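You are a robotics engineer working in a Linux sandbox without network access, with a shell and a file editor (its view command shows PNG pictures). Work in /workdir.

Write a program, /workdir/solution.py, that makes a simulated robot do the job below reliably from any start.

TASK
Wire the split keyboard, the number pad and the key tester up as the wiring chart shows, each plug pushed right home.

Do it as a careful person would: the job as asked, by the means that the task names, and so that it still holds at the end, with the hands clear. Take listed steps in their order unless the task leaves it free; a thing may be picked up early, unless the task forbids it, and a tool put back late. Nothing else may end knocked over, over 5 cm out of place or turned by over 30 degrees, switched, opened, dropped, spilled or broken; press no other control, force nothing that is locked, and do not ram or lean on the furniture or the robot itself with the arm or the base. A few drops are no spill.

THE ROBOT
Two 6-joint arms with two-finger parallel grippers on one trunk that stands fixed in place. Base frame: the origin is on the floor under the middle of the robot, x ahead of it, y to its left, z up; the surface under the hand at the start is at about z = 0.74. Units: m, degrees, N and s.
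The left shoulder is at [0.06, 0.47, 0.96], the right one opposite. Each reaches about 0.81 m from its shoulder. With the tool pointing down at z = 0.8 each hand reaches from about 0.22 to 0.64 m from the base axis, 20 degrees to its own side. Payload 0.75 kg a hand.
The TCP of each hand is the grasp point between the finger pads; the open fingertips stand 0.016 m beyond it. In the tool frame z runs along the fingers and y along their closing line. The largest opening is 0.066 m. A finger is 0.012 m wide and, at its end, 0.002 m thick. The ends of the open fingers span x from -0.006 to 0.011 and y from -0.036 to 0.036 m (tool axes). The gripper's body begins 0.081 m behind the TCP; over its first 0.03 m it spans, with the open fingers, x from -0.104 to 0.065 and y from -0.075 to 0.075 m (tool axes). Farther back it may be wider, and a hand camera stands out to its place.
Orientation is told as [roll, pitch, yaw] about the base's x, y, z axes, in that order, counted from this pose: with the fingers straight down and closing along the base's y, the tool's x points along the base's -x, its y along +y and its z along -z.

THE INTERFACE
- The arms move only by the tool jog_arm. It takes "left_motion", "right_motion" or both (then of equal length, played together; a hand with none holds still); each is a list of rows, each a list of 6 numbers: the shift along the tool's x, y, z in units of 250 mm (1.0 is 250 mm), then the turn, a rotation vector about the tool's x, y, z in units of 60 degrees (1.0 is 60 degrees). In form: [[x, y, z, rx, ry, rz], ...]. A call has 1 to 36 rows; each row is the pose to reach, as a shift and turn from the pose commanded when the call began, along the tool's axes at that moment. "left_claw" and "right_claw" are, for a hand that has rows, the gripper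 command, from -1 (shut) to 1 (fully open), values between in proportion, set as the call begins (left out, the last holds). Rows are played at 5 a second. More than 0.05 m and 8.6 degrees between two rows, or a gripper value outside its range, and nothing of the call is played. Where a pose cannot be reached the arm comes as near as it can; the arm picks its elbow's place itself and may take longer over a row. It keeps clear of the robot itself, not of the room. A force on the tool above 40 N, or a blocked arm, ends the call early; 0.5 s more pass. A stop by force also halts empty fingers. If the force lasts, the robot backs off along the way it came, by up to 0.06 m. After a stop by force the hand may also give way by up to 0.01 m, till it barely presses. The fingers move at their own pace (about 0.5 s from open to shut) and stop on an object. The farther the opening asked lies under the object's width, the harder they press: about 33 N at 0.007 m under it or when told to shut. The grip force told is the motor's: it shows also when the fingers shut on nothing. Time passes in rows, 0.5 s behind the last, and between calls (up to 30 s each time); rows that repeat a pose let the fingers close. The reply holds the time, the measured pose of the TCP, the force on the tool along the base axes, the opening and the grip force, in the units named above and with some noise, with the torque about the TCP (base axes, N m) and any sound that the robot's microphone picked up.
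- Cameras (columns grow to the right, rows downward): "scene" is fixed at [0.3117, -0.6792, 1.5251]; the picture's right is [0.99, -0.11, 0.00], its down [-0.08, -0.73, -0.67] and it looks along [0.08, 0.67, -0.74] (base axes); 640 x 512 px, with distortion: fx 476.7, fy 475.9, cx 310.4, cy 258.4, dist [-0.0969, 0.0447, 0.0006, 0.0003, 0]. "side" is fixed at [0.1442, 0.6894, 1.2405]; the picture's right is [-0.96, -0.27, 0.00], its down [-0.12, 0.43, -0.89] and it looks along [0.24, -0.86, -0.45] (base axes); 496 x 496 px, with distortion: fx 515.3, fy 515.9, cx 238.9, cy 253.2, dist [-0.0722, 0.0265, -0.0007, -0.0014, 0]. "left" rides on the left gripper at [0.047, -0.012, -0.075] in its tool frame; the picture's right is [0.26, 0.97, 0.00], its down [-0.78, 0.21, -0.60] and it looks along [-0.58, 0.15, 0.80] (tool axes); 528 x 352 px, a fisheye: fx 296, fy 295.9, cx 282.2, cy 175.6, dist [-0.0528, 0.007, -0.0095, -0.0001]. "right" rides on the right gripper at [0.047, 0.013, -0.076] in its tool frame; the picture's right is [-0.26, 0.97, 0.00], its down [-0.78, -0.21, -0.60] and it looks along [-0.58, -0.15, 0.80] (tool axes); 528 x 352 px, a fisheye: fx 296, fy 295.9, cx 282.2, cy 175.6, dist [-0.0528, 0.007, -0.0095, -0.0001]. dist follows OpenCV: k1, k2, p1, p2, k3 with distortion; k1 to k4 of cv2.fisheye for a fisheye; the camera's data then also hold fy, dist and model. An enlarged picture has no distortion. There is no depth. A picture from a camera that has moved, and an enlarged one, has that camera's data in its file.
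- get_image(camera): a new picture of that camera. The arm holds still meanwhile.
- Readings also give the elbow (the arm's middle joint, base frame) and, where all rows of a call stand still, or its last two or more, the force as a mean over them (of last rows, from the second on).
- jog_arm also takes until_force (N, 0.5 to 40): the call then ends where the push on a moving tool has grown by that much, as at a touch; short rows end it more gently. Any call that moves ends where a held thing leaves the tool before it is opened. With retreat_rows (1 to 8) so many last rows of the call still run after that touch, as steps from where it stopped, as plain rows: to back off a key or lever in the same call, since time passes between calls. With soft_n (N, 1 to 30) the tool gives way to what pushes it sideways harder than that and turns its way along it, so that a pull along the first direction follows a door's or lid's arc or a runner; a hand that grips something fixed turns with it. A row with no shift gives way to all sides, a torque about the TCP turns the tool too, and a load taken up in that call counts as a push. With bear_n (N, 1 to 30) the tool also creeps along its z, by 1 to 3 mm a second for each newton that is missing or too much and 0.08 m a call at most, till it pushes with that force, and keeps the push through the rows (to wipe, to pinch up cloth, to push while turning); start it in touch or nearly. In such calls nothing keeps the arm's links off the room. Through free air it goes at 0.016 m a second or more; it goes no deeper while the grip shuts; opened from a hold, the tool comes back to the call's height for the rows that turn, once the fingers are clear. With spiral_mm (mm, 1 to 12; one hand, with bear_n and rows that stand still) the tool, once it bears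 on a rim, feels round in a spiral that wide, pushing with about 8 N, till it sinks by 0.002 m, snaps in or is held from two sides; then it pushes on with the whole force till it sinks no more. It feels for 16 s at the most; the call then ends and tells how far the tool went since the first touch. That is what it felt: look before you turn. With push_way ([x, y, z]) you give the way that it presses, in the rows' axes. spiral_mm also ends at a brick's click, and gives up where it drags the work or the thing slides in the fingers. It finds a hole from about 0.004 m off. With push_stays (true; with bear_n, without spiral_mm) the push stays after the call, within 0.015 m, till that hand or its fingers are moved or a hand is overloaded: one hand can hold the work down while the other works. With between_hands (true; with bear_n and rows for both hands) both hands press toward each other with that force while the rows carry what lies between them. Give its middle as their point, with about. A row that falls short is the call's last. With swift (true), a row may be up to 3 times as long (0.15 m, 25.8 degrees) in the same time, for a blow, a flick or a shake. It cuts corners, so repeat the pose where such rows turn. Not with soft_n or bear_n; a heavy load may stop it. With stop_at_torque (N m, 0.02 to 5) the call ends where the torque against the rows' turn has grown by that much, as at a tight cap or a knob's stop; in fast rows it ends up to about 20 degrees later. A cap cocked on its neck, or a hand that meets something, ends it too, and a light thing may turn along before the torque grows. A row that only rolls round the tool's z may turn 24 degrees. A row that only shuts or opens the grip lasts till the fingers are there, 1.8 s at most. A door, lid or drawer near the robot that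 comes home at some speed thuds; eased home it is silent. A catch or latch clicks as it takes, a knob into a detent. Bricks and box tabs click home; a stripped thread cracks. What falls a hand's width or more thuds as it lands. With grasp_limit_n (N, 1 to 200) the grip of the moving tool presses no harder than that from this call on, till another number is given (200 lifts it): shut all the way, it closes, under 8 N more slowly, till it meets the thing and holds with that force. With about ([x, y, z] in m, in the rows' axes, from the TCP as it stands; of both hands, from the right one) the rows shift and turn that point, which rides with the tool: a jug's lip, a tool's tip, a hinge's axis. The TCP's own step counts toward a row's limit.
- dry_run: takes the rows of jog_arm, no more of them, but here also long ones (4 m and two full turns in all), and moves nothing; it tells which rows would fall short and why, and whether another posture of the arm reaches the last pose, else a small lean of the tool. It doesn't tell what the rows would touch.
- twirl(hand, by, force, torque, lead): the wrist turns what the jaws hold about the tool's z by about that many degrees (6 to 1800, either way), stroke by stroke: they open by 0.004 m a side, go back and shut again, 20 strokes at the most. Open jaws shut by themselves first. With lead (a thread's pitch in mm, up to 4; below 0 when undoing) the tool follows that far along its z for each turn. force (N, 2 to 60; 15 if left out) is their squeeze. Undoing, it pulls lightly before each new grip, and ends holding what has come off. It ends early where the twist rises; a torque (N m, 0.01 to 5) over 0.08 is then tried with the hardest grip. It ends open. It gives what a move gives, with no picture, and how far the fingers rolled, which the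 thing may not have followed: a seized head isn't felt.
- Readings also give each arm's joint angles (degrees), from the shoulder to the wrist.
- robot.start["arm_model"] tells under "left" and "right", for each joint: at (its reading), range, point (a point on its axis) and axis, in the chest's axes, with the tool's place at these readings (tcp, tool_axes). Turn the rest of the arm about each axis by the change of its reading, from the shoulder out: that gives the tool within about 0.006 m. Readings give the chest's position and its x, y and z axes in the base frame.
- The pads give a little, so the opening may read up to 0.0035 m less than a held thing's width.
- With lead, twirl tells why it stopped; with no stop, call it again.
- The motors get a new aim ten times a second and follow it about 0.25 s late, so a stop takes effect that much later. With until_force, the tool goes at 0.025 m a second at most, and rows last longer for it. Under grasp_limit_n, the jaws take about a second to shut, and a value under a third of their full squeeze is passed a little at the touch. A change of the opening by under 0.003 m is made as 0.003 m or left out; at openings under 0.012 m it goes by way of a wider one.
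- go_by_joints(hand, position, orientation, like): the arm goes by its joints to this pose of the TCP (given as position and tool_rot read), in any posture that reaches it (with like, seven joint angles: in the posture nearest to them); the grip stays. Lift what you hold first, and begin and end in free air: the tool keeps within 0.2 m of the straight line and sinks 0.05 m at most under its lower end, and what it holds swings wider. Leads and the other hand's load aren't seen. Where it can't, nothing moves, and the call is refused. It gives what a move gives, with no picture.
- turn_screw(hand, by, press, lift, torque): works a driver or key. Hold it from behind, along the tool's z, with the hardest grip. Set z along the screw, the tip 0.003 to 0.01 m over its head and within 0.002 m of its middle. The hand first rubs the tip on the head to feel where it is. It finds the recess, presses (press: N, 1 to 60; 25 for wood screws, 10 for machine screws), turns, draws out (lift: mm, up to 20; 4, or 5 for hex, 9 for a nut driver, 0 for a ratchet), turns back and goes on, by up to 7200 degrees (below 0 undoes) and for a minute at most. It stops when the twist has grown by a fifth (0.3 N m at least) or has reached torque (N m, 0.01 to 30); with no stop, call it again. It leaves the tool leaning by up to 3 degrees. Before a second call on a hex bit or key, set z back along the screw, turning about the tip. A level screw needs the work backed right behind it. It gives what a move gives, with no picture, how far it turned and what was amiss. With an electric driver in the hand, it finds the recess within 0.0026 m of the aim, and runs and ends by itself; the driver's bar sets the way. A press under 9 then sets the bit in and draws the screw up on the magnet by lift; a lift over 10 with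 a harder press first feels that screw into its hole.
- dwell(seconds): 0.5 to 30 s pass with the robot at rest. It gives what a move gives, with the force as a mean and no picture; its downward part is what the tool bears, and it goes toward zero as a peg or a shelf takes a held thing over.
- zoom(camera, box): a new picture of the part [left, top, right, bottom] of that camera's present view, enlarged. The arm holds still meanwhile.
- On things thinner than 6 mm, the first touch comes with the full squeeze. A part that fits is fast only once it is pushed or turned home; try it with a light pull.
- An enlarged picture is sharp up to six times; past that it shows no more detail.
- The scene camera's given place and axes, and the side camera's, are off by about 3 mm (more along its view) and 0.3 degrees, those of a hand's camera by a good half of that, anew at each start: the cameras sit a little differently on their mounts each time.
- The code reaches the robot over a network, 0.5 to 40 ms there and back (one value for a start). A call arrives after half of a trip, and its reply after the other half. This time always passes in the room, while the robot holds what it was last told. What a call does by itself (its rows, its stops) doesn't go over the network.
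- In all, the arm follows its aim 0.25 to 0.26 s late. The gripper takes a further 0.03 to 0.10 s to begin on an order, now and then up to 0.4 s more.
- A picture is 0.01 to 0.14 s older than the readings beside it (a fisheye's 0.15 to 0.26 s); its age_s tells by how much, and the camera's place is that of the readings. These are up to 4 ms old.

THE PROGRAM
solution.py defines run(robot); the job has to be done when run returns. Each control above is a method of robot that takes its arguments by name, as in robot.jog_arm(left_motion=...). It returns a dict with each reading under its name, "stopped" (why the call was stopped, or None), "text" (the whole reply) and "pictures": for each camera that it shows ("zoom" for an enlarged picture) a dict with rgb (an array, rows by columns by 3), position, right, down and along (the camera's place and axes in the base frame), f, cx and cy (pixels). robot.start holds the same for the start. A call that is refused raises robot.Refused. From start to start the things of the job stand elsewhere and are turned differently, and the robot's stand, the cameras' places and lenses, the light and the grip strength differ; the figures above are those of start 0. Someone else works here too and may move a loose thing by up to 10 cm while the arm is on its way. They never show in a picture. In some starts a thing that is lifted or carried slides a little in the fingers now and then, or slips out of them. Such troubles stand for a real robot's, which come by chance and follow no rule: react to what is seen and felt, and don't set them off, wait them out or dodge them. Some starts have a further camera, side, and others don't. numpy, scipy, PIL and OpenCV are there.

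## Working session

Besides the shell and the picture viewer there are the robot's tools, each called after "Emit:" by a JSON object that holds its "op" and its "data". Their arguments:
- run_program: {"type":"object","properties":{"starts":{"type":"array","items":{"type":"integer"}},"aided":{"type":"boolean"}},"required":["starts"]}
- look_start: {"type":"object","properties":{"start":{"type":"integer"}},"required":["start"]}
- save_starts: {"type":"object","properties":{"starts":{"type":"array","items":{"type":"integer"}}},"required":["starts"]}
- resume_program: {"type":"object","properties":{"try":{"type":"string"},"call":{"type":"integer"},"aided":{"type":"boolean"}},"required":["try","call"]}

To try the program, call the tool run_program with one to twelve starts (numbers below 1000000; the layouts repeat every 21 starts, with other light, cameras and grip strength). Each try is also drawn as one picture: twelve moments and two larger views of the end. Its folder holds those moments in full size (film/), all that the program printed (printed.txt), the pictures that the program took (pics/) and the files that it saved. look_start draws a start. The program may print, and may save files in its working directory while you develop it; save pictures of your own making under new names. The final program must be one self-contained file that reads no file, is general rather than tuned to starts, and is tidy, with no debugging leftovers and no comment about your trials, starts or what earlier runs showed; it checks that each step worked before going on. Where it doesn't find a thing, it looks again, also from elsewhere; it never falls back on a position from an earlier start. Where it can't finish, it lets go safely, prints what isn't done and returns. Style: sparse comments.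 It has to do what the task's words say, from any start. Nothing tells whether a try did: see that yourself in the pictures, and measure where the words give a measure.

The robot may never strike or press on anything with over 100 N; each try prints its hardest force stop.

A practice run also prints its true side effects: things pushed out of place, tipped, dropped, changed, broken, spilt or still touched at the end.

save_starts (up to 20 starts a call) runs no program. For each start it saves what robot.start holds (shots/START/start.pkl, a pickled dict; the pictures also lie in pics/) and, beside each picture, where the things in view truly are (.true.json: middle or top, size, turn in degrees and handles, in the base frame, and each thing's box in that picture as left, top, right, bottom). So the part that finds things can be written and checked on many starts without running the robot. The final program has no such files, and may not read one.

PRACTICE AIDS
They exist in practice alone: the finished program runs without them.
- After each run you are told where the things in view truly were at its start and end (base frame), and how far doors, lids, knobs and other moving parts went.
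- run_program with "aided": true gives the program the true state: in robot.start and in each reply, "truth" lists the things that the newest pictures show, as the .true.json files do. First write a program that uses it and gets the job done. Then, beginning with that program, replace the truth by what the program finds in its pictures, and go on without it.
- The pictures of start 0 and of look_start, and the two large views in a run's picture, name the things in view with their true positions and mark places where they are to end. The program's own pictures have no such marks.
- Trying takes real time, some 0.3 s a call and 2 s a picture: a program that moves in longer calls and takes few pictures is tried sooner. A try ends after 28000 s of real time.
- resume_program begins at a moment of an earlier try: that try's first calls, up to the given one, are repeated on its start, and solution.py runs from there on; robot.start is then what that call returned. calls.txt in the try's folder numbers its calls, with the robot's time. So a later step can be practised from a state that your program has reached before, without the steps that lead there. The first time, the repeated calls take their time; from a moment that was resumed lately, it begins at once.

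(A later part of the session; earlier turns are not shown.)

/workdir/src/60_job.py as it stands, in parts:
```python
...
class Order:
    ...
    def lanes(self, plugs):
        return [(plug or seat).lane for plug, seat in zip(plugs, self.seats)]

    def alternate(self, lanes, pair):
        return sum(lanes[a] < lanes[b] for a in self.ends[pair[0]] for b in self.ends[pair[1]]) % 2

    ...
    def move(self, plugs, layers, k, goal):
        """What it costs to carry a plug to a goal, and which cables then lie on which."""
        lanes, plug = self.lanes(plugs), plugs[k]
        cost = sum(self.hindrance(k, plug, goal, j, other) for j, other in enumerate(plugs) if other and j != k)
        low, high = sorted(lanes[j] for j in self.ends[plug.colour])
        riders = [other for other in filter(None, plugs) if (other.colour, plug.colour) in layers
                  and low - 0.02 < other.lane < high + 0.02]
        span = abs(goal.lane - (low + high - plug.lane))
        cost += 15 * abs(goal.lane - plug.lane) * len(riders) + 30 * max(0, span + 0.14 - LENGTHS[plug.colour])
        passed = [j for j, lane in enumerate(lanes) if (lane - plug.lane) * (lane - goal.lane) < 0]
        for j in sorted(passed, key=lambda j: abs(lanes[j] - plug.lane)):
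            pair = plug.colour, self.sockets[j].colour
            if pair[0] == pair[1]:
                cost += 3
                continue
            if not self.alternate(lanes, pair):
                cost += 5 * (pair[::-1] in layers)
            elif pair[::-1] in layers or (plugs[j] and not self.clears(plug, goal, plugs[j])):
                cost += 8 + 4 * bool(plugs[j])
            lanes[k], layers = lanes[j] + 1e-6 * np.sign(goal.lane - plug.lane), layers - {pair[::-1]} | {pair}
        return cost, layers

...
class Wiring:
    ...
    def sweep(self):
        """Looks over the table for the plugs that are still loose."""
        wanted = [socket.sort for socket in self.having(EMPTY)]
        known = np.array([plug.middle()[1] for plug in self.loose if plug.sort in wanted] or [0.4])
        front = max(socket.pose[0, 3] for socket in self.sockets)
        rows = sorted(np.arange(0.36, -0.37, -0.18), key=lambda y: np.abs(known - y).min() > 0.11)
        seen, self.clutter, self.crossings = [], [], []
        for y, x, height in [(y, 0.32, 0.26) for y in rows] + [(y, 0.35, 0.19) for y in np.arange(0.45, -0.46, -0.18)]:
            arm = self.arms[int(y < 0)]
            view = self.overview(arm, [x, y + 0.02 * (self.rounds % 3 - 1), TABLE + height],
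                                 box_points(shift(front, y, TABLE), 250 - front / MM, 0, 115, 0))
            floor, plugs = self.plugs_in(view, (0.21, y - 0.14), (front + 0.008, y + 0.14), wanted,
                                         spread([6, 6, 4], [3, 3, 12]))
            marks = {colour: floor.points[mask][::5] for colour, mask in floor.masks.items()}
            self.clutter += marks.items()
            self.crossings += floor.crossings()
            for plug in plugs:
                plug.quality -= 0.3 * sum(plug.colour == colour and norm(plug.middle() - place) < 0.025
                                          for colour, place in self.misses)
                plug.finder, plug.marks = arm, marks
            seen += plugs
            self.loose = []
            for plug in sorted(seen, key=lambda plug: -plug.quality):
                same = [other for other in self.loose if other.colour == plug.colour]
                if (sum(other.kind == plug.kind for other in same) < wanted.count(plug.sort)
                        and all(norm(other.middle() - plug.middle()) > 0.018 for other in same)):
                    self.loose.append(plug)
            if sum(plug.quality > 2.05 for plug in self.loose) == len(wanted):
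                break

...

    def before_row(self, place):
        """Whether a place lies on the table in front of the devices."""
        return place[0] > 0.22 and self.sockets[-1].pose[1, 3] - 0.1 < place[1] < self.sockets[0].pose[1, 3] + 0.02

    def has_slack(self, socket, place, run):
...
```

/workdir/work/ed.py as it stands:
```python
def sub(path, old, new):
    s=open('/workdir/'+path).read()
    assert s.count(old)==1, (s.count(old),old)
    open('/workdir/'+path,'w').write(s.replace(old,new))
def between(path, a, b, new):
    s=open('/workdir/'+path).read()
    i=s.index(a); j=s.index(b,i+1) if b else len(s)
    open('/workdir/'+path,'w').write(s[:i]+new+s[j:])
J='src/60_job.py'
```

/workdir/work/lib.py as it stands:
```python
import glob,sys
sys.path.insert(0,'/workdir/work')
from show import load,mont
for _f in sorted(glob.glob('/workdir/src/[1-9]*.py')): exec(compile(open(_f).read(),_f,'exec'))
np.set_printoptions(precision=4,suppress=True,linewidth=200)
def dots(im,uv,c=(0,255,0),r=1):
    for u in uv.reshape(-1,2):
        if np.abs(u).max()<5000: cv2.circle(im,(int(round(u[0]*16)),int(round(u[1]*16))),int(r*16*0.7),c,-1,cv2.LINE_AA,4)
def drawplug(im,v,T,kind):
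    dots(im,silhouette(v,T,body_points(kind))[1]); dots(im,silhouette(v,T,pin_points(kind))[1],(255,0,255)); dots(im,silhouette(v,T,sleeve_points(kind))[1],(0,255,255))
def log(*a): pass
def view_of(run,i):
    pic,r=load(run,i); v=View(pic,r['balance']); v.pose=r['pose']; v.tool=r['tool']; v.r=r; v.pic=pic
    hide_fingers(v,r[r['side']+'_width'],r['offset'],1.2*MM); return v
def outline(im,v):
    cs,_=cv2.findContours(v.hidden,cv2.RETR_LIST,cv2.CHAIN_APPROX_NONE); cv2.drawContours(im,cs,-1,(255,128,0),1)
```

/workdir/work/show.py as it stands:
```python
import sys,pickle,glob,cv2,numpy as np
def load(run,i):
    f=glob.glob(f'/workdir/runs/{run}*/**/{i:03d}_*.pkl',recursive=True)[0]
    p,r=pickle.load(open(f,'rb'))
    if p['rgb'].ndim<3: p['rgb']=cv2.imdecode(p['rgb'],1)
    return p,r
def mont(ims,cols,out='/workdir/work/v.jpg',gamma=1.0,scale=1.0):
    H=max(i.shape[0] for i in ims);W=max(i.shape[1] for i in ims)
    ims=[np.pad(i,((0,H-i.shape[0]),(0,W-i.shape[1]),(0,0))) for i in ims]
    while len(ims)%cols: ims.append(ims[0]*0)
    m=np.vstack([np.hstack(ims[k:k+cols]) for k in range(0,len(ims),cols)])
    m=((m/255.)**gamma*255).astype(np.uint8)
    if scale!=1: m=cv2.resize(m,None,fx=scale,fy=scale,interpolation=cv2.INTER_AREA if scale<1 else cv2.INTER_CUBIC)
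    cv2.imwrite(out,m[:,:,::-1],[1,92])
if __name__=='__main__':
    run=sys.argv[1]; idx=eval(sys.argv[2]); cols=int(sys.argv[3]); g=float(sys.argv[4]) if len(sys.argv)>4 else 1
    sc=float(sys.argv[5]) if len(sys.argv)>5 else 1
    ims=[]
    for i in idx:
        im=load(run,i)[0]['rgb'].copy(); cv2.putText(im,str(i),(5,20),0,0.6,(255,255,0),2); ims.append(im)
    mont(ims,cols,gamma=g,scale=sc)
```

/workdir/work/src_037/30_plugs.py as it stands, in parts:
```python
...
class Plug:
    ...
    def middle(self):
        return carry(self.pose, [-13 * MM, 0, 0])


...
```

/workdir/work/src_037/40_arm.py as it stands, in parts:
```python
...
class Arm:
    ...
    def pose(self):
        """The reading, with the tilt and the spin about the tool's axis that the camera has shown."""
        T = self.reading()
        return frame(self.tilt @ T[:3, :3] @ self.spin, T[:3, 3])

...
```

Emit:
{"op": "run_program", "data": {"starts": [83,55,44,46,68,64,57,61], "aided": true}}

```text
start 83: the program ran to its end; ended at 728 s after 586 calls; force stops 0; side effects: none; picture: runs/038_start83/film.png
truly, at the start (base frame, m): red cable middle [0.341, 0.084, 0.744]; red plug middle [0.416, 0.158, 0.745], turned -73.0 degrees; red plug middle [0.446, 0.063, 0.745], turned -74.0 degrees; yellow cable middle [0.382, 0.061, 0.743]; yellow plug middle [0.475, 0.113, 0.744], turned -88.0 degrees; yellow plug middle [0.475, 0.014, 0.744], turned -90.0 degrees; blue cable middle [0.395, -0.179, 0.742]; blue plug middle [0.5, -0.084, 0.744], turned -90.0 degrees; blue plug middle [0.5, -0.273, 0.744], turned -89.0 degrees; green cable middle [0.335, -0.167, 0.744]; green plug middle [0.444, -0.157, 0.745], turned -113.0 degrees; green plug middle [0.405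, -0.25, 0.745], turned -112.0 degrees; key tester middle [0.577, 0.119, 0.767], turned -91.0 degrees; main keyboard half middle [0.598, -0.153, 0.761], turned -90.0 degrees; number pad middle [0.575, -0.013, 0.761], turned -91.0 degrees; power pack middle [0.59, 0.245, 0.773], turned -93.0 degrees
truly, at the end (base frame, m): red cable middle [0.443, 0.202, 0.754]; red plug middle [0.536, 0.244, 0.768], turned -90.0 degrees; red plug middle [0.536, 0.16, 0.768], turned -90.0 degrees; yellow cable middle [0.443, 0.035, 0.751]; yellow plug middle [0.536, 0.077, 0.768], turned -90.0 degrees; yellow plug middle [0.535, -0.013, 0.755], turned -90.0 degrees; blue cable middle [0.436, -0.001, 0.751]; blue plug middle [0.536, 0.119, 0.768], turned -90.0 degrees; blue plug middle [0.535, -0.119, 0.755], turned -90.0 degrees; green cable middle [0.442, -0.233, 0.747]; green plug middle [0.538, -0.194, 0.755], turned -90.0 degrees; green plug middle [0.538, -0.278, 0.755], turned -90.0 degrees; second keyboard half middle [0.599, -0.318, 0.761], turned -90.0 degrees; power pack middle [0.599, 0.244, 0.773], turned -90.0 degrees; main keyboard half middle [0.599, -0.154, 0.761], turned -90.0 degrees; key tester middle [0.599, 0.118, 0.767], turned -90.0 degrees

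start 55: the program ran to its end; ended at 823 s after 674 calls; force stops 0; side effects: none; picture: runs/038_start55/film.png
truly, at the start (base frame, m): red cable middle [0.313, 0.247, 0.742]; red plug middle [0.41, 0.29, 0.745], turned -94.0 degrees; red plug middle [0.403, 0.19, 0.745], turned -94.0 degrees; yellow cable middle [0.37, 0.182, 0.744]; yellow plug middle [0.474, 0.205, 0.744], turned -105.0 degrees; yellow plug middle [0.446, 0.109, 0.744], turned -105.0 degrees; blue cable middle [0.347, -0.065, 0.743]; blue plug middle [0.413, 0.066, 0.744], turned -66.0 degrees; blue plug middle [0.474, -0.112, 0.744], turned -67.0 degrees; green cable middle [0.323, -0.149, 0.743]; green plug middle [0.432, -0.176, 0.745], turned -128.0 degrees; green plug middle [0.366, -0.241, 0.745], turned -126.0 degrees; main keyboard half middle [0.582, -0.048, 0.761], turned -86.0 degrees; second keyboard half middle [0.586, -0.206, 0.761], turned -93.0 degrees; key tester middle [0.581, 0.217, 0.767], turned -95.0 degrees; power pack middle [0.576, 0.338, 0.773], turned -84.0 degrees
truly, at the end (base frame, m): red cable middle [0.442, 0.297, 0.754]; red plug middle [0.536, 0.337, 0.768], turned -90.0 degrees; red plug middle [0.536, 0.258, 0.768], turned -90.0 degrees; yellow cable middle [0.442, 0.131, 0.751]; yellow plug middle [0.536, 0.174, 0.768], turned -90.0 degrees; yellow plug middle [0.535, 0.087, 0.755], turned -90.0 degrees; blue cable middle [0.455, 0.064, 0.756]; blue plug middle [0.536, 0.216, 0.768], turned -90.0 degrees; blue plug middle [0.533, -0.013, 0.755], turned -89.0 degrees; green cable middle [0.447, -0.106, 0.748]; green plug middle [0.538, -0.088, 0.755], turned -90.0 degrees; green plug middle [0.539, -0.167, 0.755],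 turned -90.0 degrees; power pack middle [0.599, 0.337, 0.773], turned -90.0 degrees; key tester middle [0.599, 0.216, 0.767], turned -90.0 degrees; second keyboard half middle [0.599, -0.207, 0.761], turned -90.0 degrees

start 44: the program ran to its end; ended at 713 s after 574 calls; force stops 0; side effects: none; picture: runs/038_start44/film.png
truly, at the start (base frame, m): red cable middle [0.288, 0.156, 0.743]; red plug middle [0.37, 0.225, 0.745], turned -78.0 degrees; red plug middle [0.391, 0.128, 0.745], turned -78.0 degrees; yellow cable middle [0.299, 0.108, 0.744]; yellow plug middle [0.386, 0.169, 0.744], turned -83.0 degrees; yellow plug middle [0.397, 0.07, 0.744], turned -83.0 degrees; blue cable middle [0.247, -0.062, 0.741]; blue plug middle [0.371, 0.012, 0.744], turned -100.0 degrees; blue plug middle [0.327, -0.186, 0.745], turned -109.0 degrees; green cable middle [0.29, -0.216, 0.743]; green plug middle [0.352, -0.124, 0.745], turned -61.0 degrees; green plug middle [0.398, -0.217, 0.745], turned -63.0 degrees; main keyboard half middle [0.541, -0.107, 0.761], turned -89.0 degrees; number pad middle [0.548, 0.036, 0.761], turned -90.0 degrees; second keyboard half middle [0.543, -0.278, 0.761], turned -91.0 degrees; key tester middle [0.546, 0.171, 0.767], turned -91.0 degrees
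truly, at the end (base frame, m): red cable middle [0.392, 0.252, 0.755]; red plug middle [0.486, 0.291, 0.768], turned -89.0 degrees; red plug middle [0.486, 0.212, 0.768], turned -90.0 degrees; yellow cable middle [0.393, 0.085, 0.751]; yellow plug middle [0.486, 0.129, 0.768], turned -90.0 degrees; yellow plug middle [0.485, 0.036, 0.755], turned -90.0 degrees; blue cable middle [0.387, 0.048, 0.751]; blue plug middle [0.486, 0.17, 0.768], turned -90.0 degrees; blue plug middle [0.485, -0.072, 0.755], turned -90.0 degrees; green cable middle [0.392, -0.191, 0.747]; green plug middle [0.488, -0.147, 0.755], turned -90.0 degrees; green plug middle [0.489, -0.238, 0.755], turned -90.0 degrees; power pack middle [0.549, 0.292, 0.773], turned -90.0 degrees; second keyboard half middle [0.549, -0.278, 0.761], turned -90.0 degrees; key tester middle [0.549, 0.17, 0.767], turned -90.0 degrees; main keyboard half middle [0.549, -0.107, 0.761], turned -90.0 degrees

start 46: the program ran to its end; ended at 1681 s after 1219 calls; force stops 0; side effects: none; picture: runs/038_start46/film.png
truly, at the start (base frame, m): red cable middle [0.362, 0.124, 0.744]; red plug middle [0.395, 0.218, 0.745], turned -57.0 degrees; red plug middle [0.477, 0.145, 0.745], turned -56.0 degrees; yellow cable middle [0.371, 0.113, 0.743]; yellow plug middle [0.473, 0.168, 0.744], turned -85.0 degrees; yellow plug middle [0.453, 0.071, 0.745], turned -80.0 degrees; blue cable middle [0.312, -0.022, 0.742]; blue plug middle [0.435, 0.037, 0.744], turned -109.0 degrees; blue plug middle [0.387, -0.146, 0.744], turned -108.0 degrees; green cable middle [0.35, -0.275, 0.743]; green plug middle [0.455, -0.246, 0.745], turned -102.0 degrees; green plug middle [0.435, -0.343, 0.745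], turned -102.0 degrees; main keyboard half middle [0.579, -0.104, 0.761], turned -85.0 degrees; second keyboard half middle [0.579, -0.276, 0.761], turned -90.0 degrees; number pad middle [0.598, 0.036, 0.761], turned -90.0 degrees; key tester middle [0.581, 0.167, 0.767], turned -93.0 degrees
truly, at the end (base frame, m): red cable middle [0.443, 0.254, 0.754]; red plug middle [0.536, 0.3, 0.768], turned -90.0 degrees; red plug middle [0.536, 0.208, 0.768], turned -90.0 degrees; yellow cable middle [0.483, 0.04, 0.757]; yellow plug middle [0.536, 0.124, 0.768], turned -90.0 degrees; yellow plug middle [0.535, 0.037, 0.755], turned -90.0 degrees; blue cable middle [0.473, 0.018, 0.754]; blue plug middle [0.535, 0.166, 0.768], turned -87.0 degrees; blue plug middle [0.535, -0.068, 0.755], turned -90.0 degrees; green cable middle [0.442, -0.188, 0.747]; green plug middle [0.538, -0.143, 0.755], turned -90.0 degrees; green plug middle [0.538, -0.237, 0.755], turned -90.0 degrees; power pack middle [0.599, 0.3, 0.773], turned -90.0 degrees; second keyboard half middle [0.599, -0.277, 0.761], turned -90.0 degrees; key tester middle [0.599, 0.167, 0.767], turned -90.0 degrees; main keyboard half middle [0.599, -0.103, 0.761], turned -90.0 degrees

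start 68: the program ran to its end; ended at 687 s after 559 calls; force stops 0; side effects: none; picture: runs/038_start68/film.png
truly, at the start (base frame, m): red cable middle [0.35, 0.231, 0.743]; red plug middle [0.451, 0.278, 0.745], turned -87.0 degrees; red plug middle [0.438, 0.184, 0.745], turned -89.0 degrees; yellow cable middle [0.365, 0.1, 0.743]; yellow plug middle [0.463, 0.118, 0.744], turned -110.0 degrees; yellow plug middle [0.446, 0.026, 0.744], turned -109.0 degrees; blue cable middle [0.368, -0.151, 0.742]; blue plug middle [0.467, -0.049, 0.744], turned -86.0 degrees; blue plug middle [0.479, -0.238, 0.744], turned -86.0 degrees; green cable middle [0.289, -0.255, 0.742]; green plug middle [0.378, -0.192, 0.745], turned -82.0 degrees; green plug middle [0.392, -0.292, 0.745], turned -83.0 degrees; key tester middle [0.587, 0.132, 0.767], turned -92.0 degrees; power pack middle [0.579, 0.255, 0.773], turned -84.0 degrees; main keyboard half middle [0.581, -0.145, 0.761], turned -88.0 degrees; number pad middle [0.587, -0.001, 0.761], turned -84.0 degrees
truly, at the end (base frame, m): red cable middle [0.442, 0.213, 0.754]; red plug middle [0.536, 0.254, 0.768], turned -90.0 degrees; red plug middle [0.536, 0.174, 0.768], turned -90.0 degrees; yellow cable middle [0.443, 0.049, 0.751]; yellow plug middle [0.536, 0.09, 0.768], turned -90.0 degrees; yellow plug middle [0.535, 0.002, 0.755], turned -90.0 degrees; blue cable middle [0.437, 0.01, 0.751]; blue plug middle [0.536, 0.132, 0.768], turned -90.0 degrees; blue plug middle [0.535, -0.11, 0.755], turned -90.0 degrees; green cable middle [0.442, -0.227, 0.747]; green plug middle [0.539, -0.184, 0.755], turned -90.0 degrees; green plug middle [0.539, -0.273, 0.755], turned -90.0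 degrees; second keyboard half middle [0.599, -0.313, 0.761], turned -90.0 degrees; power pack middle [0.599, 0.255, 0.773], turned -90.0 degrees; main keyboard half middle [0.599, -0.144, 0.761], turned -90.0 degrees; key tester middle [0.599, 0.132, 0.767], turned -90.0 degrees

start 64: the program ran to its end; ended at 652 s after 561 calls; force stops 0; side effects: none; picture: runs/038_start64/film.png
truly, at the start (base frame, m): red cable middle [0.317, 0.312, 0.744]; red plug middle [0.391, 0.384, 0.745], turned -73.0 degrees; red plug middle [0.423, 0.296, 0.745], turned -72.0 degrees; yellow cable middle [0.333, 0.3, 0.743]; yellow plug middle [0.432, 0.341, 0.744], turned -96.0 degrees; yellow plug middle [0.42, 0.241, 0.744], turned -94.0 degrees; blue cable middle [0.301, 0.138, 0.742]; blue plug middle [0.441, 0.163, 0.744], turned -121.0 degrees; blue plug middle [0.341, 0.002, 0.744], turned -121.0 degrees; green cable middle [0.279, -0.249, 0.743]; green plug middle [0.365, -0.182, 0.745], turned -80.0 degrees; green plug middle [0.383, -0.28, 0.745], turned -80.0 degrees; main keyboard half middle [0.536, -0.056, 0.761], turned -90.0 degrees; number pad middle [0.537, 0.079, 0.761], turned -87.0 degrees; power pack middle [0.544, 0.345, 0.773], turned -86.0 degrees; second keyboard half middle [0.548, -0.213, 0.761], turned -90.0 degrees
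truly, at the end (base frame, m): red cable middle [0.393, 0.305, 0.754]; red plug middle [0.486, 0.346, 0.768], turned -90.0 degrees; red plug middle [0.486, 0.265, 0.768], turned -90.0 degrees; yellow cable middle [0.393, 0.13, 0.752]; yellow plug middle [0.486, 0.181, 0.768], turned -90.0 degrees; yellow plug middle [0.485, 0.079, 0.755], turned -90.0 degrees; blue cable middle [0.388, 0.099, 0.749]; blue plug middle [0.486, 0.223, 0.768], turned -90.0 degrees; blue plug middle [0.484, -0.023, 0.755], turned -90.0 degrees; green cable middle [0.392, -0.134, 0.747]; green plug middle [0.488, -0.098, 0.755], turned -90.0 degrees; green plug middle [0.488, -0.173, 0.755], turned -90.0 degrees; power pack middle [0.549, 0.346, 0.773], turned -90.0 degrees; key tester middle [0.549, 0.223, 0.767], turned -90.0 degrees; second keyboard half middle [0.549, -0.213, 0.761], turned -90.0 degrees; number pad middle [0.549, 0.079, 0.761], turned -90.0 degrees

start 57: the program ran to its end; ended at 845 s after 671 calls; force stops 0; side effects: none; picture: runs/038_start57/film.png
truly, at the start (base frame, m): red cable middle [0.365, 0.399, 0.743]; red plug middle [0.465, 0.437, 0.745], turned -97.0 degrees; red plug middle [0.453, 0.338, 0.745], turned -97.0 degrees; yellow cable middle [0.391, 0.268, 0.743]; yellow plug middle [0.497, 0.269, 0.744], turned -118.0 degrees; yellow plug middle [0.45, 0.18, 0.744], turned -118.0 degrees; blue cable middle [0.366, 0.005, 0.743]; blue plug middle [0.461, 0.11, 0.744], turned -84.0 degrees; blue plug middle [0.48, -0.078, 0.744], turned -84.0 degrees; green cable middle [0.348, -0.035, 0.743]; green plug middle [0.456, -0.025, 0.745], turned -112.0 degrees; green plug middle [0.419, -0.118, 0.745], turned -112.0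 degrees; main keyboard half middle [0.57, -0.005, 0.761], turned -89.0 degrees; power pack middle [0.589, 0.393, 0.773], turned -93.0 degrees; second keyboard half middle [0.58, -0.174, 0.761], turned -91.0 degrees; key tester middle [0.593, 0.267, 0.767], turned -90.0 degrees
truly, at the end (base frame, m): red cable middle [0.443, 0.35, 0.754]; red plug middle [0.536, 0.393, 0.768], turned -89.0 degrees; red plug middle [0.536, 0.309, 0.768], turned -90.0 degrees; yellow cable middle [0.444, 0.169, 0.751]; yellow plug middle [0.536, 0.225, 0.768], turned -90.0 degrees; yellow plug middle [0.535, 0.122, 0.755], turned -90.0 degrees; blue cable middle [0.434, 0.151, 0.75]; blue plug middle [0.536, 0.267, 0.768], turned -90.0 degrees; blue plug middle [0.535, 0.028, 0.755], turned -90.0 degrees; green cable middle [0.442, -0.091, 0.747]; green plug middle [0.538, -0.047, 0.755], turned -90.0 degrees; green plug middle [0.538, -0.136, 0.755], turned -90.0 degrees; power pack middle [0.599, 0.393, 0.773], turned -90.0 degrees; key tester middle [0.599, 0.267, 0.767], turned -90.0 degrees; second keyboard half middle [0.599, -0.176, 0.761], turned -90.0 degrees; number pad middle [0.599, 0.121, 0.761], turned -90.0 degrees

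start 61: the program ran to its end; ended at 716 s after 591 calls; force stops 0; side effects: none; picture: runs/038_start61/film.png
truly, at the start (base frame, m): red cable middle [0.342, 0.18, 0.743]; red plug middle [0.416, 0.257, 0.745], turned -71.0 degrees; red plug middle [0.448, 0.162, 0.745], turned -72.0 degrees; yellow cable middle [0.288, 0.195, 0.744]; yellow plug middle [0.395, 0.214, 0.745], turned -106.0 degrees; yellow plug middle [0.36, 0.119, 0.745], turned -107.0 degrees; blue cable middle [0.318, -0.007, 0.742]; blue plug middle [0.425, 0.086, 0.744], turned -91.0 degrees; blue plug middle [0.421, -0.103, 0.744], turned -91.0 degrees; green cable middle [0.32, -0.218, 0.743]; green plug middle [0.409, -0.155, 0.745], turned -83.0 degrees; green plug middle [0.422, -0.254, 0.745], turned -83.0 degrees; key tester middle [0.545, 0.12, 0.767], turned -89.0 degrees; main keyboard half middle [0.523, -0.163, 0.761], turned -94.0 degrees; number pad middle [0.536, -0.026, 0.761], turned -85.0 degrees; power pack middle [0.548, 0.25, 0.773], turned -90.0 degrees
truly, at the end (base frame, m): red cable middle [0.393, 0.206, 0.754]; red plug middle [0.486, 0.25, 0.768], turned -90.0 degrees; red plug middle [0.486, 0.163, 0.768], turned -90.0 degrees; yellow cable middle [0.393, 0.029, 0.752]; yellow plug middle [0.486, 0.079, 0.768], turned -90.0 degrees; yellow plug middle [0.485, -0.024, 0.755], turned -90.0 degrees; blue cable middle [0.39, -0.005, 0.749]; blue plug middle [0.486, 0.121, 0.768], turned -90.0 degrees; blue plug middle [0.485, -0.13, 0.755], turned -90.0 degrees; green cable middle [0.392, -0.24, 0.747]; green plug middle [0.488, -0.204, 0.755], turned -90.0 degrees; green plug middle [0.488, -0.272, 0.755], turned -90.0 degrees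; second keyboard half middle [0.549, -0.312, 0.761], turned -90.0 degrees; power pack middle [0.549, 0.25, 0.773], turned -90.0 degrees; main keyboard half middle [0.549, -0.164, 0.761], turned -90.0 degrees; key tester middle [0.549, 0.121, 0.767], turned -90.0 degrees
```

```bash
cd /workdir; python3 work/sum.py 038_start55 038_start46 038_start57 038_start83 | cut -c1-260; cat runs/038_start55/printed.txt runs/038_start46/printed.txt
```

```text
== 038_start55
25 key tester USB 2 (481,191|-15) 2.63 left -16 0.0 SHIFT(y 0 -16 F) g14.9 lay(454,150|0)
31 power pack OUT (424,286|-4) 2.68 left -8 0.3 g9.9 e2 P18 c0.5 c0.5
45 key tester POWER (413,182|-51) 2.50 left -12 0.1 g9.9 e3 P18 c0.1
65 key tester USB 2 (448,148|-7) 2.60 left -16 0.0 g14.9 e3 P18 c-0.0
79 number pad USB (472,92|-14) 2.62 left -16 0.0 g11.8 e5 P18 c-0.2
96 main half USB (482,-104|22) 2.52 right -32 1.7 g11.8 e4 P14 c-0.2
111 key tester USB 1 (433,71|13) 2.59 left -16 0.0 g14.9 e2 P18 c-0.1
131 second half LINK (358,-144|-70) 2.47 right -16 0.0 g8.7 e2 P21 c0.0
143 main half LINK (496,-26|-15) 2.34 right -24 0.5 land+12/67 down[-0.1, 4.5, 11.8] g8.7 <STOP@152  the arm was blocked (> e2 P30(miss [12.4, -0.2, -0.4]) c1.8 c1.8
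155 again main half LINK 1.8064406501331236 g8.7 e2 P10 c0.1 c0.5 c0.5 c-0.7 c-0.1 c-0.1 c-0.2 c1.5 c0.1 c0.0
168 again main half USB 2.504844105795733 g11.8 <STOP@171  the arm was blocked; > <STOP@171  the arm was blocked; > e2 P27(miss [3.8, -2.0, 0.9]) c-0.2 c0.5 c0.5 c0.1 c-0.1 c-0.1 c-0.2 c-0.1 c0.1 c-0.0
== 038_start46
26 power pack OUT (399,223|32) 2.61 left -16 0.0 g9.8 e2 P21 c0.4
41 key tester POWER (488,144|-20) 2.56 left -16 0.0 SHIFT(r 0 -16 F) land+6/0 g9.8 lay(500,221|0)
47 key tester POWER (499,219|-2) 2.64 left -16 0.0 g9.8 e3 P21 c0.2
63 main half USB (391,-142|-17) 2.62 right -16 0.0 g11.9 e4 P18 c-0.1
79 key tester USB 2 (484,173|5) 2.64 left -16 0.0 g14.9 e3 P18 c0.0
94 key tester USB 1 (468,32|-28) 2.55 left -16 0.0 g14.9 e3 P21 c0.0
109 number pad USB (505,110|-67) 2.41 left -20 inf DRAG(y) !!the yellow cord cannot be taken
117 main half LINK (460,-245|-12) 2.60 right -16 0.0 g8.9 e2 P21 c0.2
129 second half LINK (447,-344|-50) 2.46 right -16 0.0 g8.8 e2 P21 c0.2
141 number pad USB (499,104|-64) 2.17 left -20 inf DRAG(y) !!the yellow cord cannot be taken
147 number pad USB (504,110|-67) 2.14 left -20 inf DRAG(y) !!the yellow cord cannot be taken
161 number pad USB (478,158|113) 1.87 left -20 inf SHIFT(y 0 0 F) land+0/66 roll82/-15 down[-0.1, -1.5, 14.7] g2.9 !!the yellow plug was not gripped cleanly
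177 number pad USB (473,168|119) 1.88 left -20 inf DRAG(y) g0.0 g0.0 g1.6
191 number pad USB (358,412|-179) 1.76 left -28 1.8 !!the yellow plug is not where it was
206 number pad USB (443,143|-149) 1.64 left -20 8.1 !!the yellow plug is not where it was
221 number pad USB (418,367|-81) 1.73 left -28 0.0 DRAG(y) !!the yellow cord cannot be taken
235 number pad USB (526,377|-87) 1.49 left -28 0.0 !!the yellow plug is not where it was
250 number pad USB (357,385|-178) 1.76 left -28 0.0 !!the yellow plug is not where it was
265 number pad USB (385,392|-179) 1.70 left -28 0.1 !!the yellow plug is not where it was
280 number pad USB (499,163|19) 1.42 left -28 0.0 DRAG(y) g1.3
294 number pad USB (368,420|-178) 1.63 left -28 1.7 !!the yellow plug is not where it was
309 number pad USB (453,373|-89) 1.53 left -28 0.0 !!the yellow plug is not where it was
324 number pad USB (526,378|-88) 1.28 left -28 0.0 DRAG(y) !!the yellow cord is not where it was
338 number pad USB (460,110|-107) 1.46 left -24 0.6 !!the yellow plug is not where it was
353 number pad USB (457,107|-120) 1.31 left -20 inf SHIFT(y 0 0 F) !!the yellow plug is not where it was
367 number pad USB (488,164|54) 1.42 left -20 inf SHIFT(y 0 -12 T) land+6/517 g11.9 lay(425,164|0)
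370 number pad USB (400,168|67) 2.67 left -28 0.0 roll-16/3 g11.9 e5 P21 c-0.1 c0.3 c0.2 c0.1 c0.2 c1.5 c1.5 c-0.1 c-0.1 c0.2 c0.3
393 again key tester USB 2 2.218450799443639 g15.0 <STOP@396  the arm was blocked; > e5 P30(miss [7.3, 0.7, -0.1]) c-0.0 c0.3 c0.2 c0.2 c0.3 c-0.1 c-0.2 c-0.1 c0.2 c0.2
== 038_start57
30 number pad USB (458,167|-26) 2.58 left -12 0.1 g12.0 e4 P18 c-0.1
46 key tester USB 2 (506,255|14) 2.59 left -16 0.0 g15.0 e3 P18 c-0.1
62 key tester POWER (468,337|-6) 2.62 left -8 0.5 g9.9 e3 P18 c0.2
83 power pack OUT (480,431|18) 2.60 left -8 0.4 g9.9 e3 P21 c0.3
97 main half USB (482,-108|3) 2.23 left -16 inf SHIFT(b 1 -16 F) g11.8 lay(421,-142|-40)
102 main half LINK (461,-45|-21) 2.59 right -20 0.0 g9.0 e3 P21 c0.4
122 main half USB (424,-141|-28) 2.64 left -20 inf SHIFT(b 1 -16 F) land-18/229 !!the blue plug lies under a cable
127 main half USB (423,-140|-27) 2.55 left -20 inf DRAG(b) g0.0 g0.0 g2.7
133 second half LINK (441,-136|-26) 2.59 right -16 0.0 g9.0 e3 P21 c0.2
146 main half USB (359,-182|-4) 2.72 left -20 inf SHIFT(b 1 -16 F) g11.8 lay(424,-2|0)
149 key tester USB 1 (430,59|-23) 2.38 left -16 0.0 g14.9 e3 P18 c-0.0
163 main half USB (424,-12|-39) 2.53 left -24 0.0 g11.8 e4 P18 c-0.1 c0.3 c0.1 c-0.0 c-0.1 c-0.1 c-0.2 c0.5 c0.3 c0.3
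== 038_start83
25 power pack OUT (430,166|17) 2.58 left -16 0.0 g10.1 e3 P21 c0.2
40 key tester POWER (469,70|-36) 2.58 left -16 0.0 g10.1 e2 P18 c0.2
53 number pad USB (492,12|0) 2.64 right -32 0.1 g11.9 e5 P18 c-0.1
70 key tester USB 2 (490,115|16) 2.60 left -16 0.0 g14.9 e4 P21 c-0.0
84 main half LINK (445,-157|-21) 2.64 right -16 0.0 g8.8 e2 P21 c0.2
96 second half LINK (414,-270|-30) 2.58 right -16 0.0 SHIFT(g 1 -16 F) land-6/4 g8.8 lay(425,-207|0)
100 main half USB (513,-275|-2) 2.55 right -16 0.0 g12.1 e5 P21 c-0.1
115 key tester USB 1 (516,-86|-32) 2.49 left -44 11.2 SHIFT(b 1 -16 F) g14.9 lay(451,19|0)
119 key tester USB 1 (453,15|0) 2.51 left -16 0.0 g15.1 e4 P18 c0.0
134 second half LINK (431,-263|-36) 2.65 right -16 0.0 g9.2 e1 P21 c0.2 c0.2 c0.2 c0.0 c-0.1 c-0.1 c-0.0 c0.2 c0.2
```

```bash
cd /workdir/work; cat sheet.py | head -30; python3 sheet.py 038_start46 74 162 high 4 330
```

```text
import sys,glob,json,re
from PIL import Image, ImageDraw
import numpy as np
run=sys.argv[1]; a,b=int(sys.argv[2]),int(sys.argv[3]); mode=sys.argv[4] if len(sys.argv)>4 else 'all'
cols=int(sys.argv[5]) if len(sys.argv)>5 else 6
W=int(sys.argv[6]) if len(sys.argv)>6 else 300
fs=sorted(glob.glob(f'/workdir/runs/{run}/pics/*_zoom.png'),key=lambda f:int(f.split('/')[-1].split('_')[0]))
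out=[]
for f in fs:
    n=int(f.split('/')[-1].split('_')[0])
    if not a<=n<=b: continue
    j=json.load(open(f[:-3]+'json'))
    p=j['position']
    if mode=='high' and p[2]<0.98: continue
    if mode=='low' and p[2]>=0.98: continue
    if mode=='mid' and not (p[2]>1.04 and 0.12<p[1]<0.24): continue
    out.append((n,f,p))
step=int(sys.argv[7]) if len(sys.argv)>7 else 1
out=out[::step]
print(len(out),'pics')
rows=(len(out)+cols-1)//cols
im=Image.new('RGB',(cols*W,rows*W))
for i,(n,f,p) in enumerate(out):
    x=Image.open(f).convert('RGB').resize((W,W)).rotate(180)
    x=x.point(lambda v:int(255*(v/255)**0.75))
    ImageDraw.Draw(x).text((4,4),f'{n} {p[0]:.2f},{p[1]:.2f},{p[2]:.2f}',fill=(255,0,255))
    im.paste(x,((i%cols)*W,(i//cols)*W))
im.save('/workdir/work/v.jpg',quality=85)
1 pics
```

View /workdir/work/v.jpg

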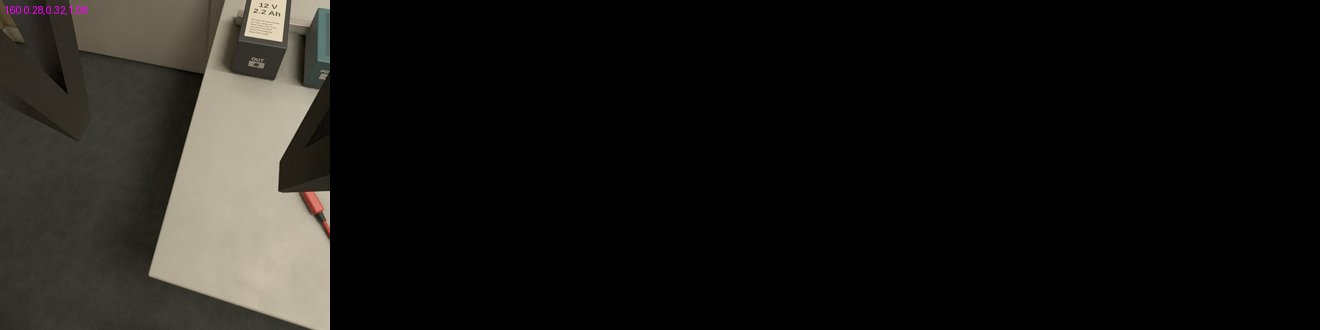

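```bash
cd /workdir/work; grep -E "^pic (74|109|162|200) " ../runs/038_start46/log.txt; python3 sheet.py 038_start46 280 800 mid 4 330; grep -E "^  (order|plan)" ../runs/038_start46/log.txt | cut -c1-190 | sed -n 1,14p
```

```text
pic 74 call 299 t 366
pic 109 call 415 t 507
pic 162 call 567 t 703
pic 200 call 685 t 879
13 pics
  order r>y woven ry [216.6 141.5 37.8 165. 72. -138.1 -237. -336.6] seen r>y308 r>y313
  plan 5.3 95 rT rR>73 rR bc ya ba yc gm gs
  order r>y y>b woven ry [301.3 149.4 44.6 171.2 78.7 -139.4 -238.1 -336.5] seen r>y429 y>b350
  plan 9.5 124 rR>71 rR bc ya ba yc gm gs
  order y>b woven  [301.3 220.3 43.8 172.9 77.8 -139.6 -237.7 -336.4] seen y>b353
  plan 7.3 61 rR bc ya ba yc gm gs
  order b>y woven  [301.3 211. 43. 172.8 77.3 -138.7 -237.5 -336.3] seen b>y353
  plan 2.2 15 bc ya ba yc gm gs
  order  woven  [301.3 211. 43. 172.4 77.4 -65.7 -242.9 -341.4] seen 
  plan 1.4 9 ya ba yc gm gs
  order  woven  [301.3 210.9 39.1 127.4 68.1 -65.7 -242.8 -341.4] seen 
  plan 0.4 4 ba yc gm gs
  order  woven  [301.3 211. 168.8 127.6 122.3 -65.7 -242.2 -340.9] seen 
  plan 0.4 3 yc gm gs
```

View /workdir/work/v.jpg

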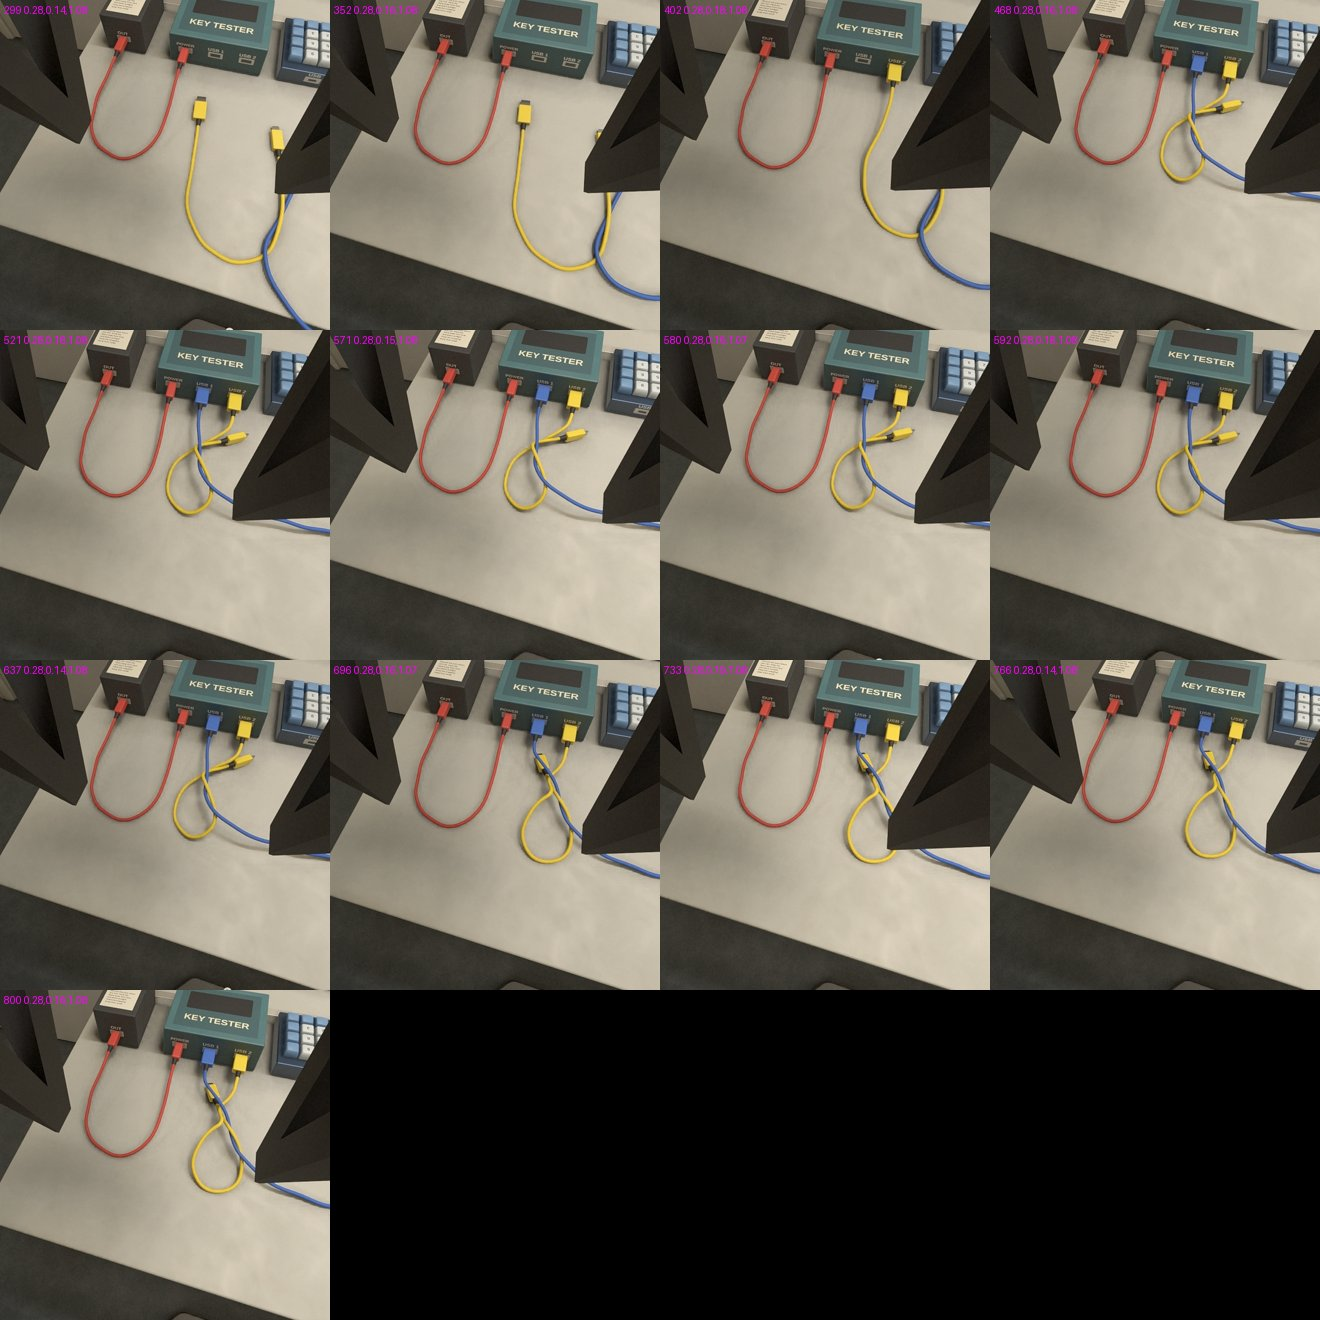

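```bash
cd /workdir/work; awk '/^pic 178 /,/^JOB/' ../runs/038_start46/log.txt | cut -c1-150 | head -50; python3 show.py 038_start46 "[186,187,192,193]" 4 0.8 0.6
```

```text
pic 178 call 610 t 765
  pull [441.2 192.9 743. ] -26.07750552888345 [-3.8 -109.9 0. ]
pic 179 call 612 t 768
pic 180 call 614 t 769
  down [-1.1 0.8 1.3] [-2.4 2. 1.5]
  lower [-0.8 0.6 1.3] [-1.5 1.7 0.3]
  grip 0.0 24.6
  down [0.5 -0.5 2.1] [-3. 1.1 1.1]
  lower [0.5 -0.6 0.6] [-2.5 1.2 0.4]
  grip 0.0 25.6
  down [2.4 -0.6 1.4] [-1. 1.1 0.9]
  lower [0.3 0.5 -0.9] [2. -0.7 6.3]
  grip 1.6 33.1
ROUND 13 call 639
pic 181 call 642 t 809
  plug yellow usb_c [499.1 164. 743.8] [0.3 0.8 26.7] 1.26 0.53
pic 182 call 644 t 811
pic 183 call 646 t 815
pic 184 call 649 t 820
pic 185 call 651 t 823
pic 186 call 653 t 825
  plug yellow usb_c [384.3 415.3 744.4] [-0.3 -0.2 129.5] 1.41 0.20
  plug yellow usb_c [358.6 412.4 743.9] [0.2 -0.4 -179.9] 1.32 0.44
  plug yellow usb_c [549. 378.1 744.9] [0.4 0.2 -87.1] 1.20 0.34
pic 187 call 655 t 828
pic 188 call 657 t 830
  plug yellow usb_c [503.1 135. 746. ] [-0. 0.8 -171.3] 1.28 0.29
  plug yellow usb_c [501.8 165.4 744.8] [-0.4 -0.2 19.5] 1.19 0.55
pic 189 call 660 t 836
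pic 190 call 662 t 839
pic 191 call 664 t 841
  order b>y woven by [301.3 211. 168.8 127.6 412.5 -65.4 -141.4 -236.2] seen b>y419
  plan 20.3 1 yc
JOB number pad USB [358.6 412.4 743.9] [0.2 -0.4 -179.9] 1.76 left -28 1.8 0
```

View /workdir/work/v.jpg

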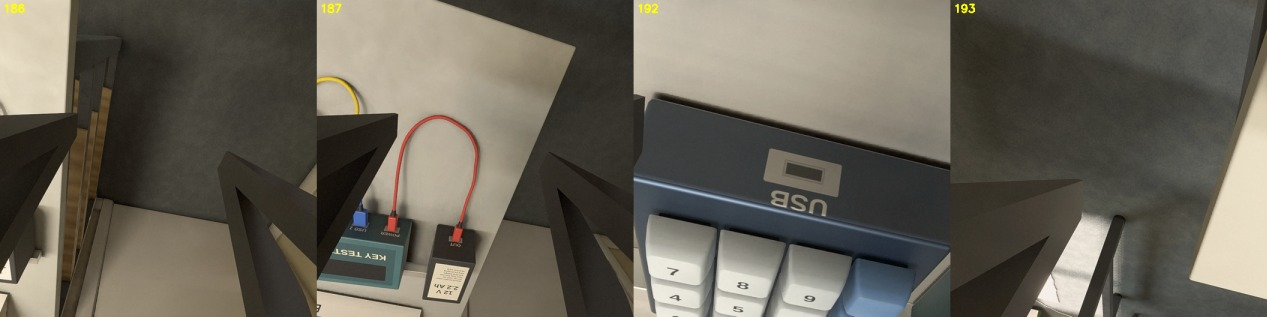

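```bash
cd /workdir/work; cat > e.py <<'EOF'
from ed import *
sub(J,"""                  and low - 0.02 < other.lane < high + 0.02]
""","""                  and (low - 0.02 < other.lane < high + 0.02 or (other.colour, plug.colour) not in self.woven)]
""")
sub(J,"""            if not self.alternate(lanes, pair):
                cost += 5""","""            cost += 25 * abs(goal.lane - lanes[j]) * bool(plugs[j])
            if not self.alternate(lanes, pair):
                cost += 5""")
sub(J,"""    def before_row(self, place):
        \"\"\"Whether a place lies on the table in front of the devices.\"\"\"
        return place[0] > 0.22 and self.sockets[-1].pose[1, 3] - 0.1 < place[1] < self.sockets[0].pose[1, 3] + 0.02
""","""    def before_row(self, place, margin=0.0):
        \"\"\"Whether a place lies on the table in front of the devices.\"\"\"
        left, right = self.sockets[0].pose[1, 3] + 0.02, self.sockets[-1].pose[1, 3] - 0.1
        return place[0] > 0.22 - margin and right - margin < place[1] < left + margin
""")
sub(J,"""                plug.finder, plug.marks = arm, marks
""","""                plug.quality -= 0.6 * (not self.before_row(plug.middle(), 0.05))
                plug.finder, plug.marks = arm, marks
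""")
EOF
python3 e.py; python3 t_ord.py "[0]" "range(21)" 2>&1 | cut -c1-100
```

```text
L0 r0 y>r woven ry |   plan 13.1 561 ya>55 yc>-81 rT rR ya yc bc ba gm gs | 161 61 -17 202 103 -217 
L1 r0 r>y woven ry |   plan 13.9 1250 gm gs bc rR>66 ba yc ya rR rT | 396 308 176 354 255 9 -178 -27
L2 r0 b>g y>r woven ry bg |   plan 6.9 133 yc ya>-89 rT rR ya gm bc ba gs | 228 130 13 172 72 -180 -
L3 r0 y>r woven ry |   plan 8.9 389 ba>-55 yc ya>-98 rT rR ya bc ba gm gs | 167 68 -15 122 22 -209 -
L4 r0 b>y r>y woven ry |   plan 9.6 257 rT rR>73 rR bc ya ba yc gm gs | 219 144 40 167 74 -139 -237 
L5 r0 g>b woven bg |   plan 8.2 294 gm>-74 rR rT yc ya bc ba gm gs | 283 187 -45 121 30 -239 -193 -2
L6 r0 woven |   plan 2.7 94 yc ya rR rT bc ba gm gs | 319 223 3 179 71 -137 -236 -340 / 302 210 167 
L7 r0 y>r b>r b>y woven ry br by |   plan 14.1 1401 ba>-94 yc ya>-88 rT rR ya ba bc gm gs | 221 126 
L7 r0 y>r b>r b>y woven ry br by |   plan 13.7 1055 ba>-101 yc ya>-88 rT rR ya ba bc gm gs | 223 128
L8 r0 woven |   plan 3.3 94 yc ya rR rT bc ba gm gs | 403 301 78 225 128 -81 -193 -290 / 369 284 241
L9 r0 woven |   plan 4.5 137 yc ya rT rR bc ba gm gs | 353 253 75 208 107 -90 -202 -303 / 359 268 22
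L10 r0 r>y woven ry |   plan 5.9 63 rT rR yc ya bc ba gm gs | 208 109 -34 117 16 -246 -280 -378 / 24
L11 r0 y>b woven by |   plan 5.3 165 rT rR ya>54 yc bc ba ya gm gs | 298 203 112 162 65 -76 -234 -33
L12 r0 r>y woven ry |   plan 3.6 35 rT ya rR yc bc ba gm gs | 232 131 36 193 95 -146 -246 -331 / 304
L13 r0 g>b y>r woven ry |   plan 9.0 226 ya>-55 rT rR ya yc bc gm gs ba | 284 183 59 197 100 -108 -1
L14 r0 b>y woven by |   plan 5.8 159 ya ba yc bc rR rT gs gm | 384 276 165 226 124 -17 -94 -179 / 34
L15 r0 b>g woven bg |   plan 4.3 87 yc ya rR rT gm gs bc ba | 448 339 103 278 176 -75 -33 -115 / 386
L16 r0 b>g y>r woven ry bg |   plan 7.8 358 yc ya>-108 rT rR ya gm bc ba gs | 165 63 -35 135 20 -225
L17 r0 r>y woven ry |   plan 3.6 43 rT ya rR yc bc ba gm gs | 164 79 -49 139 41 -233 -277 -374 / 246
L18 r0 r>y woven ry |   plan 3.0 32 rT ya rR yc bc ba gm gs | 150 59 -39 113 11 -224 -285 -381 / 254
L19 r0 y>r woven ry |   plan 7.7 383 gs yc>55 gm bc rR ba yc ya rT | 251 159 82 209 116 -99 -150 -25
L20 r0 g>b r>y woven ry |   plan 14.6 477 rT ya rR yc gm bc>-54 gs bc ba | 162 68 -78 120 19 -274 -1
```

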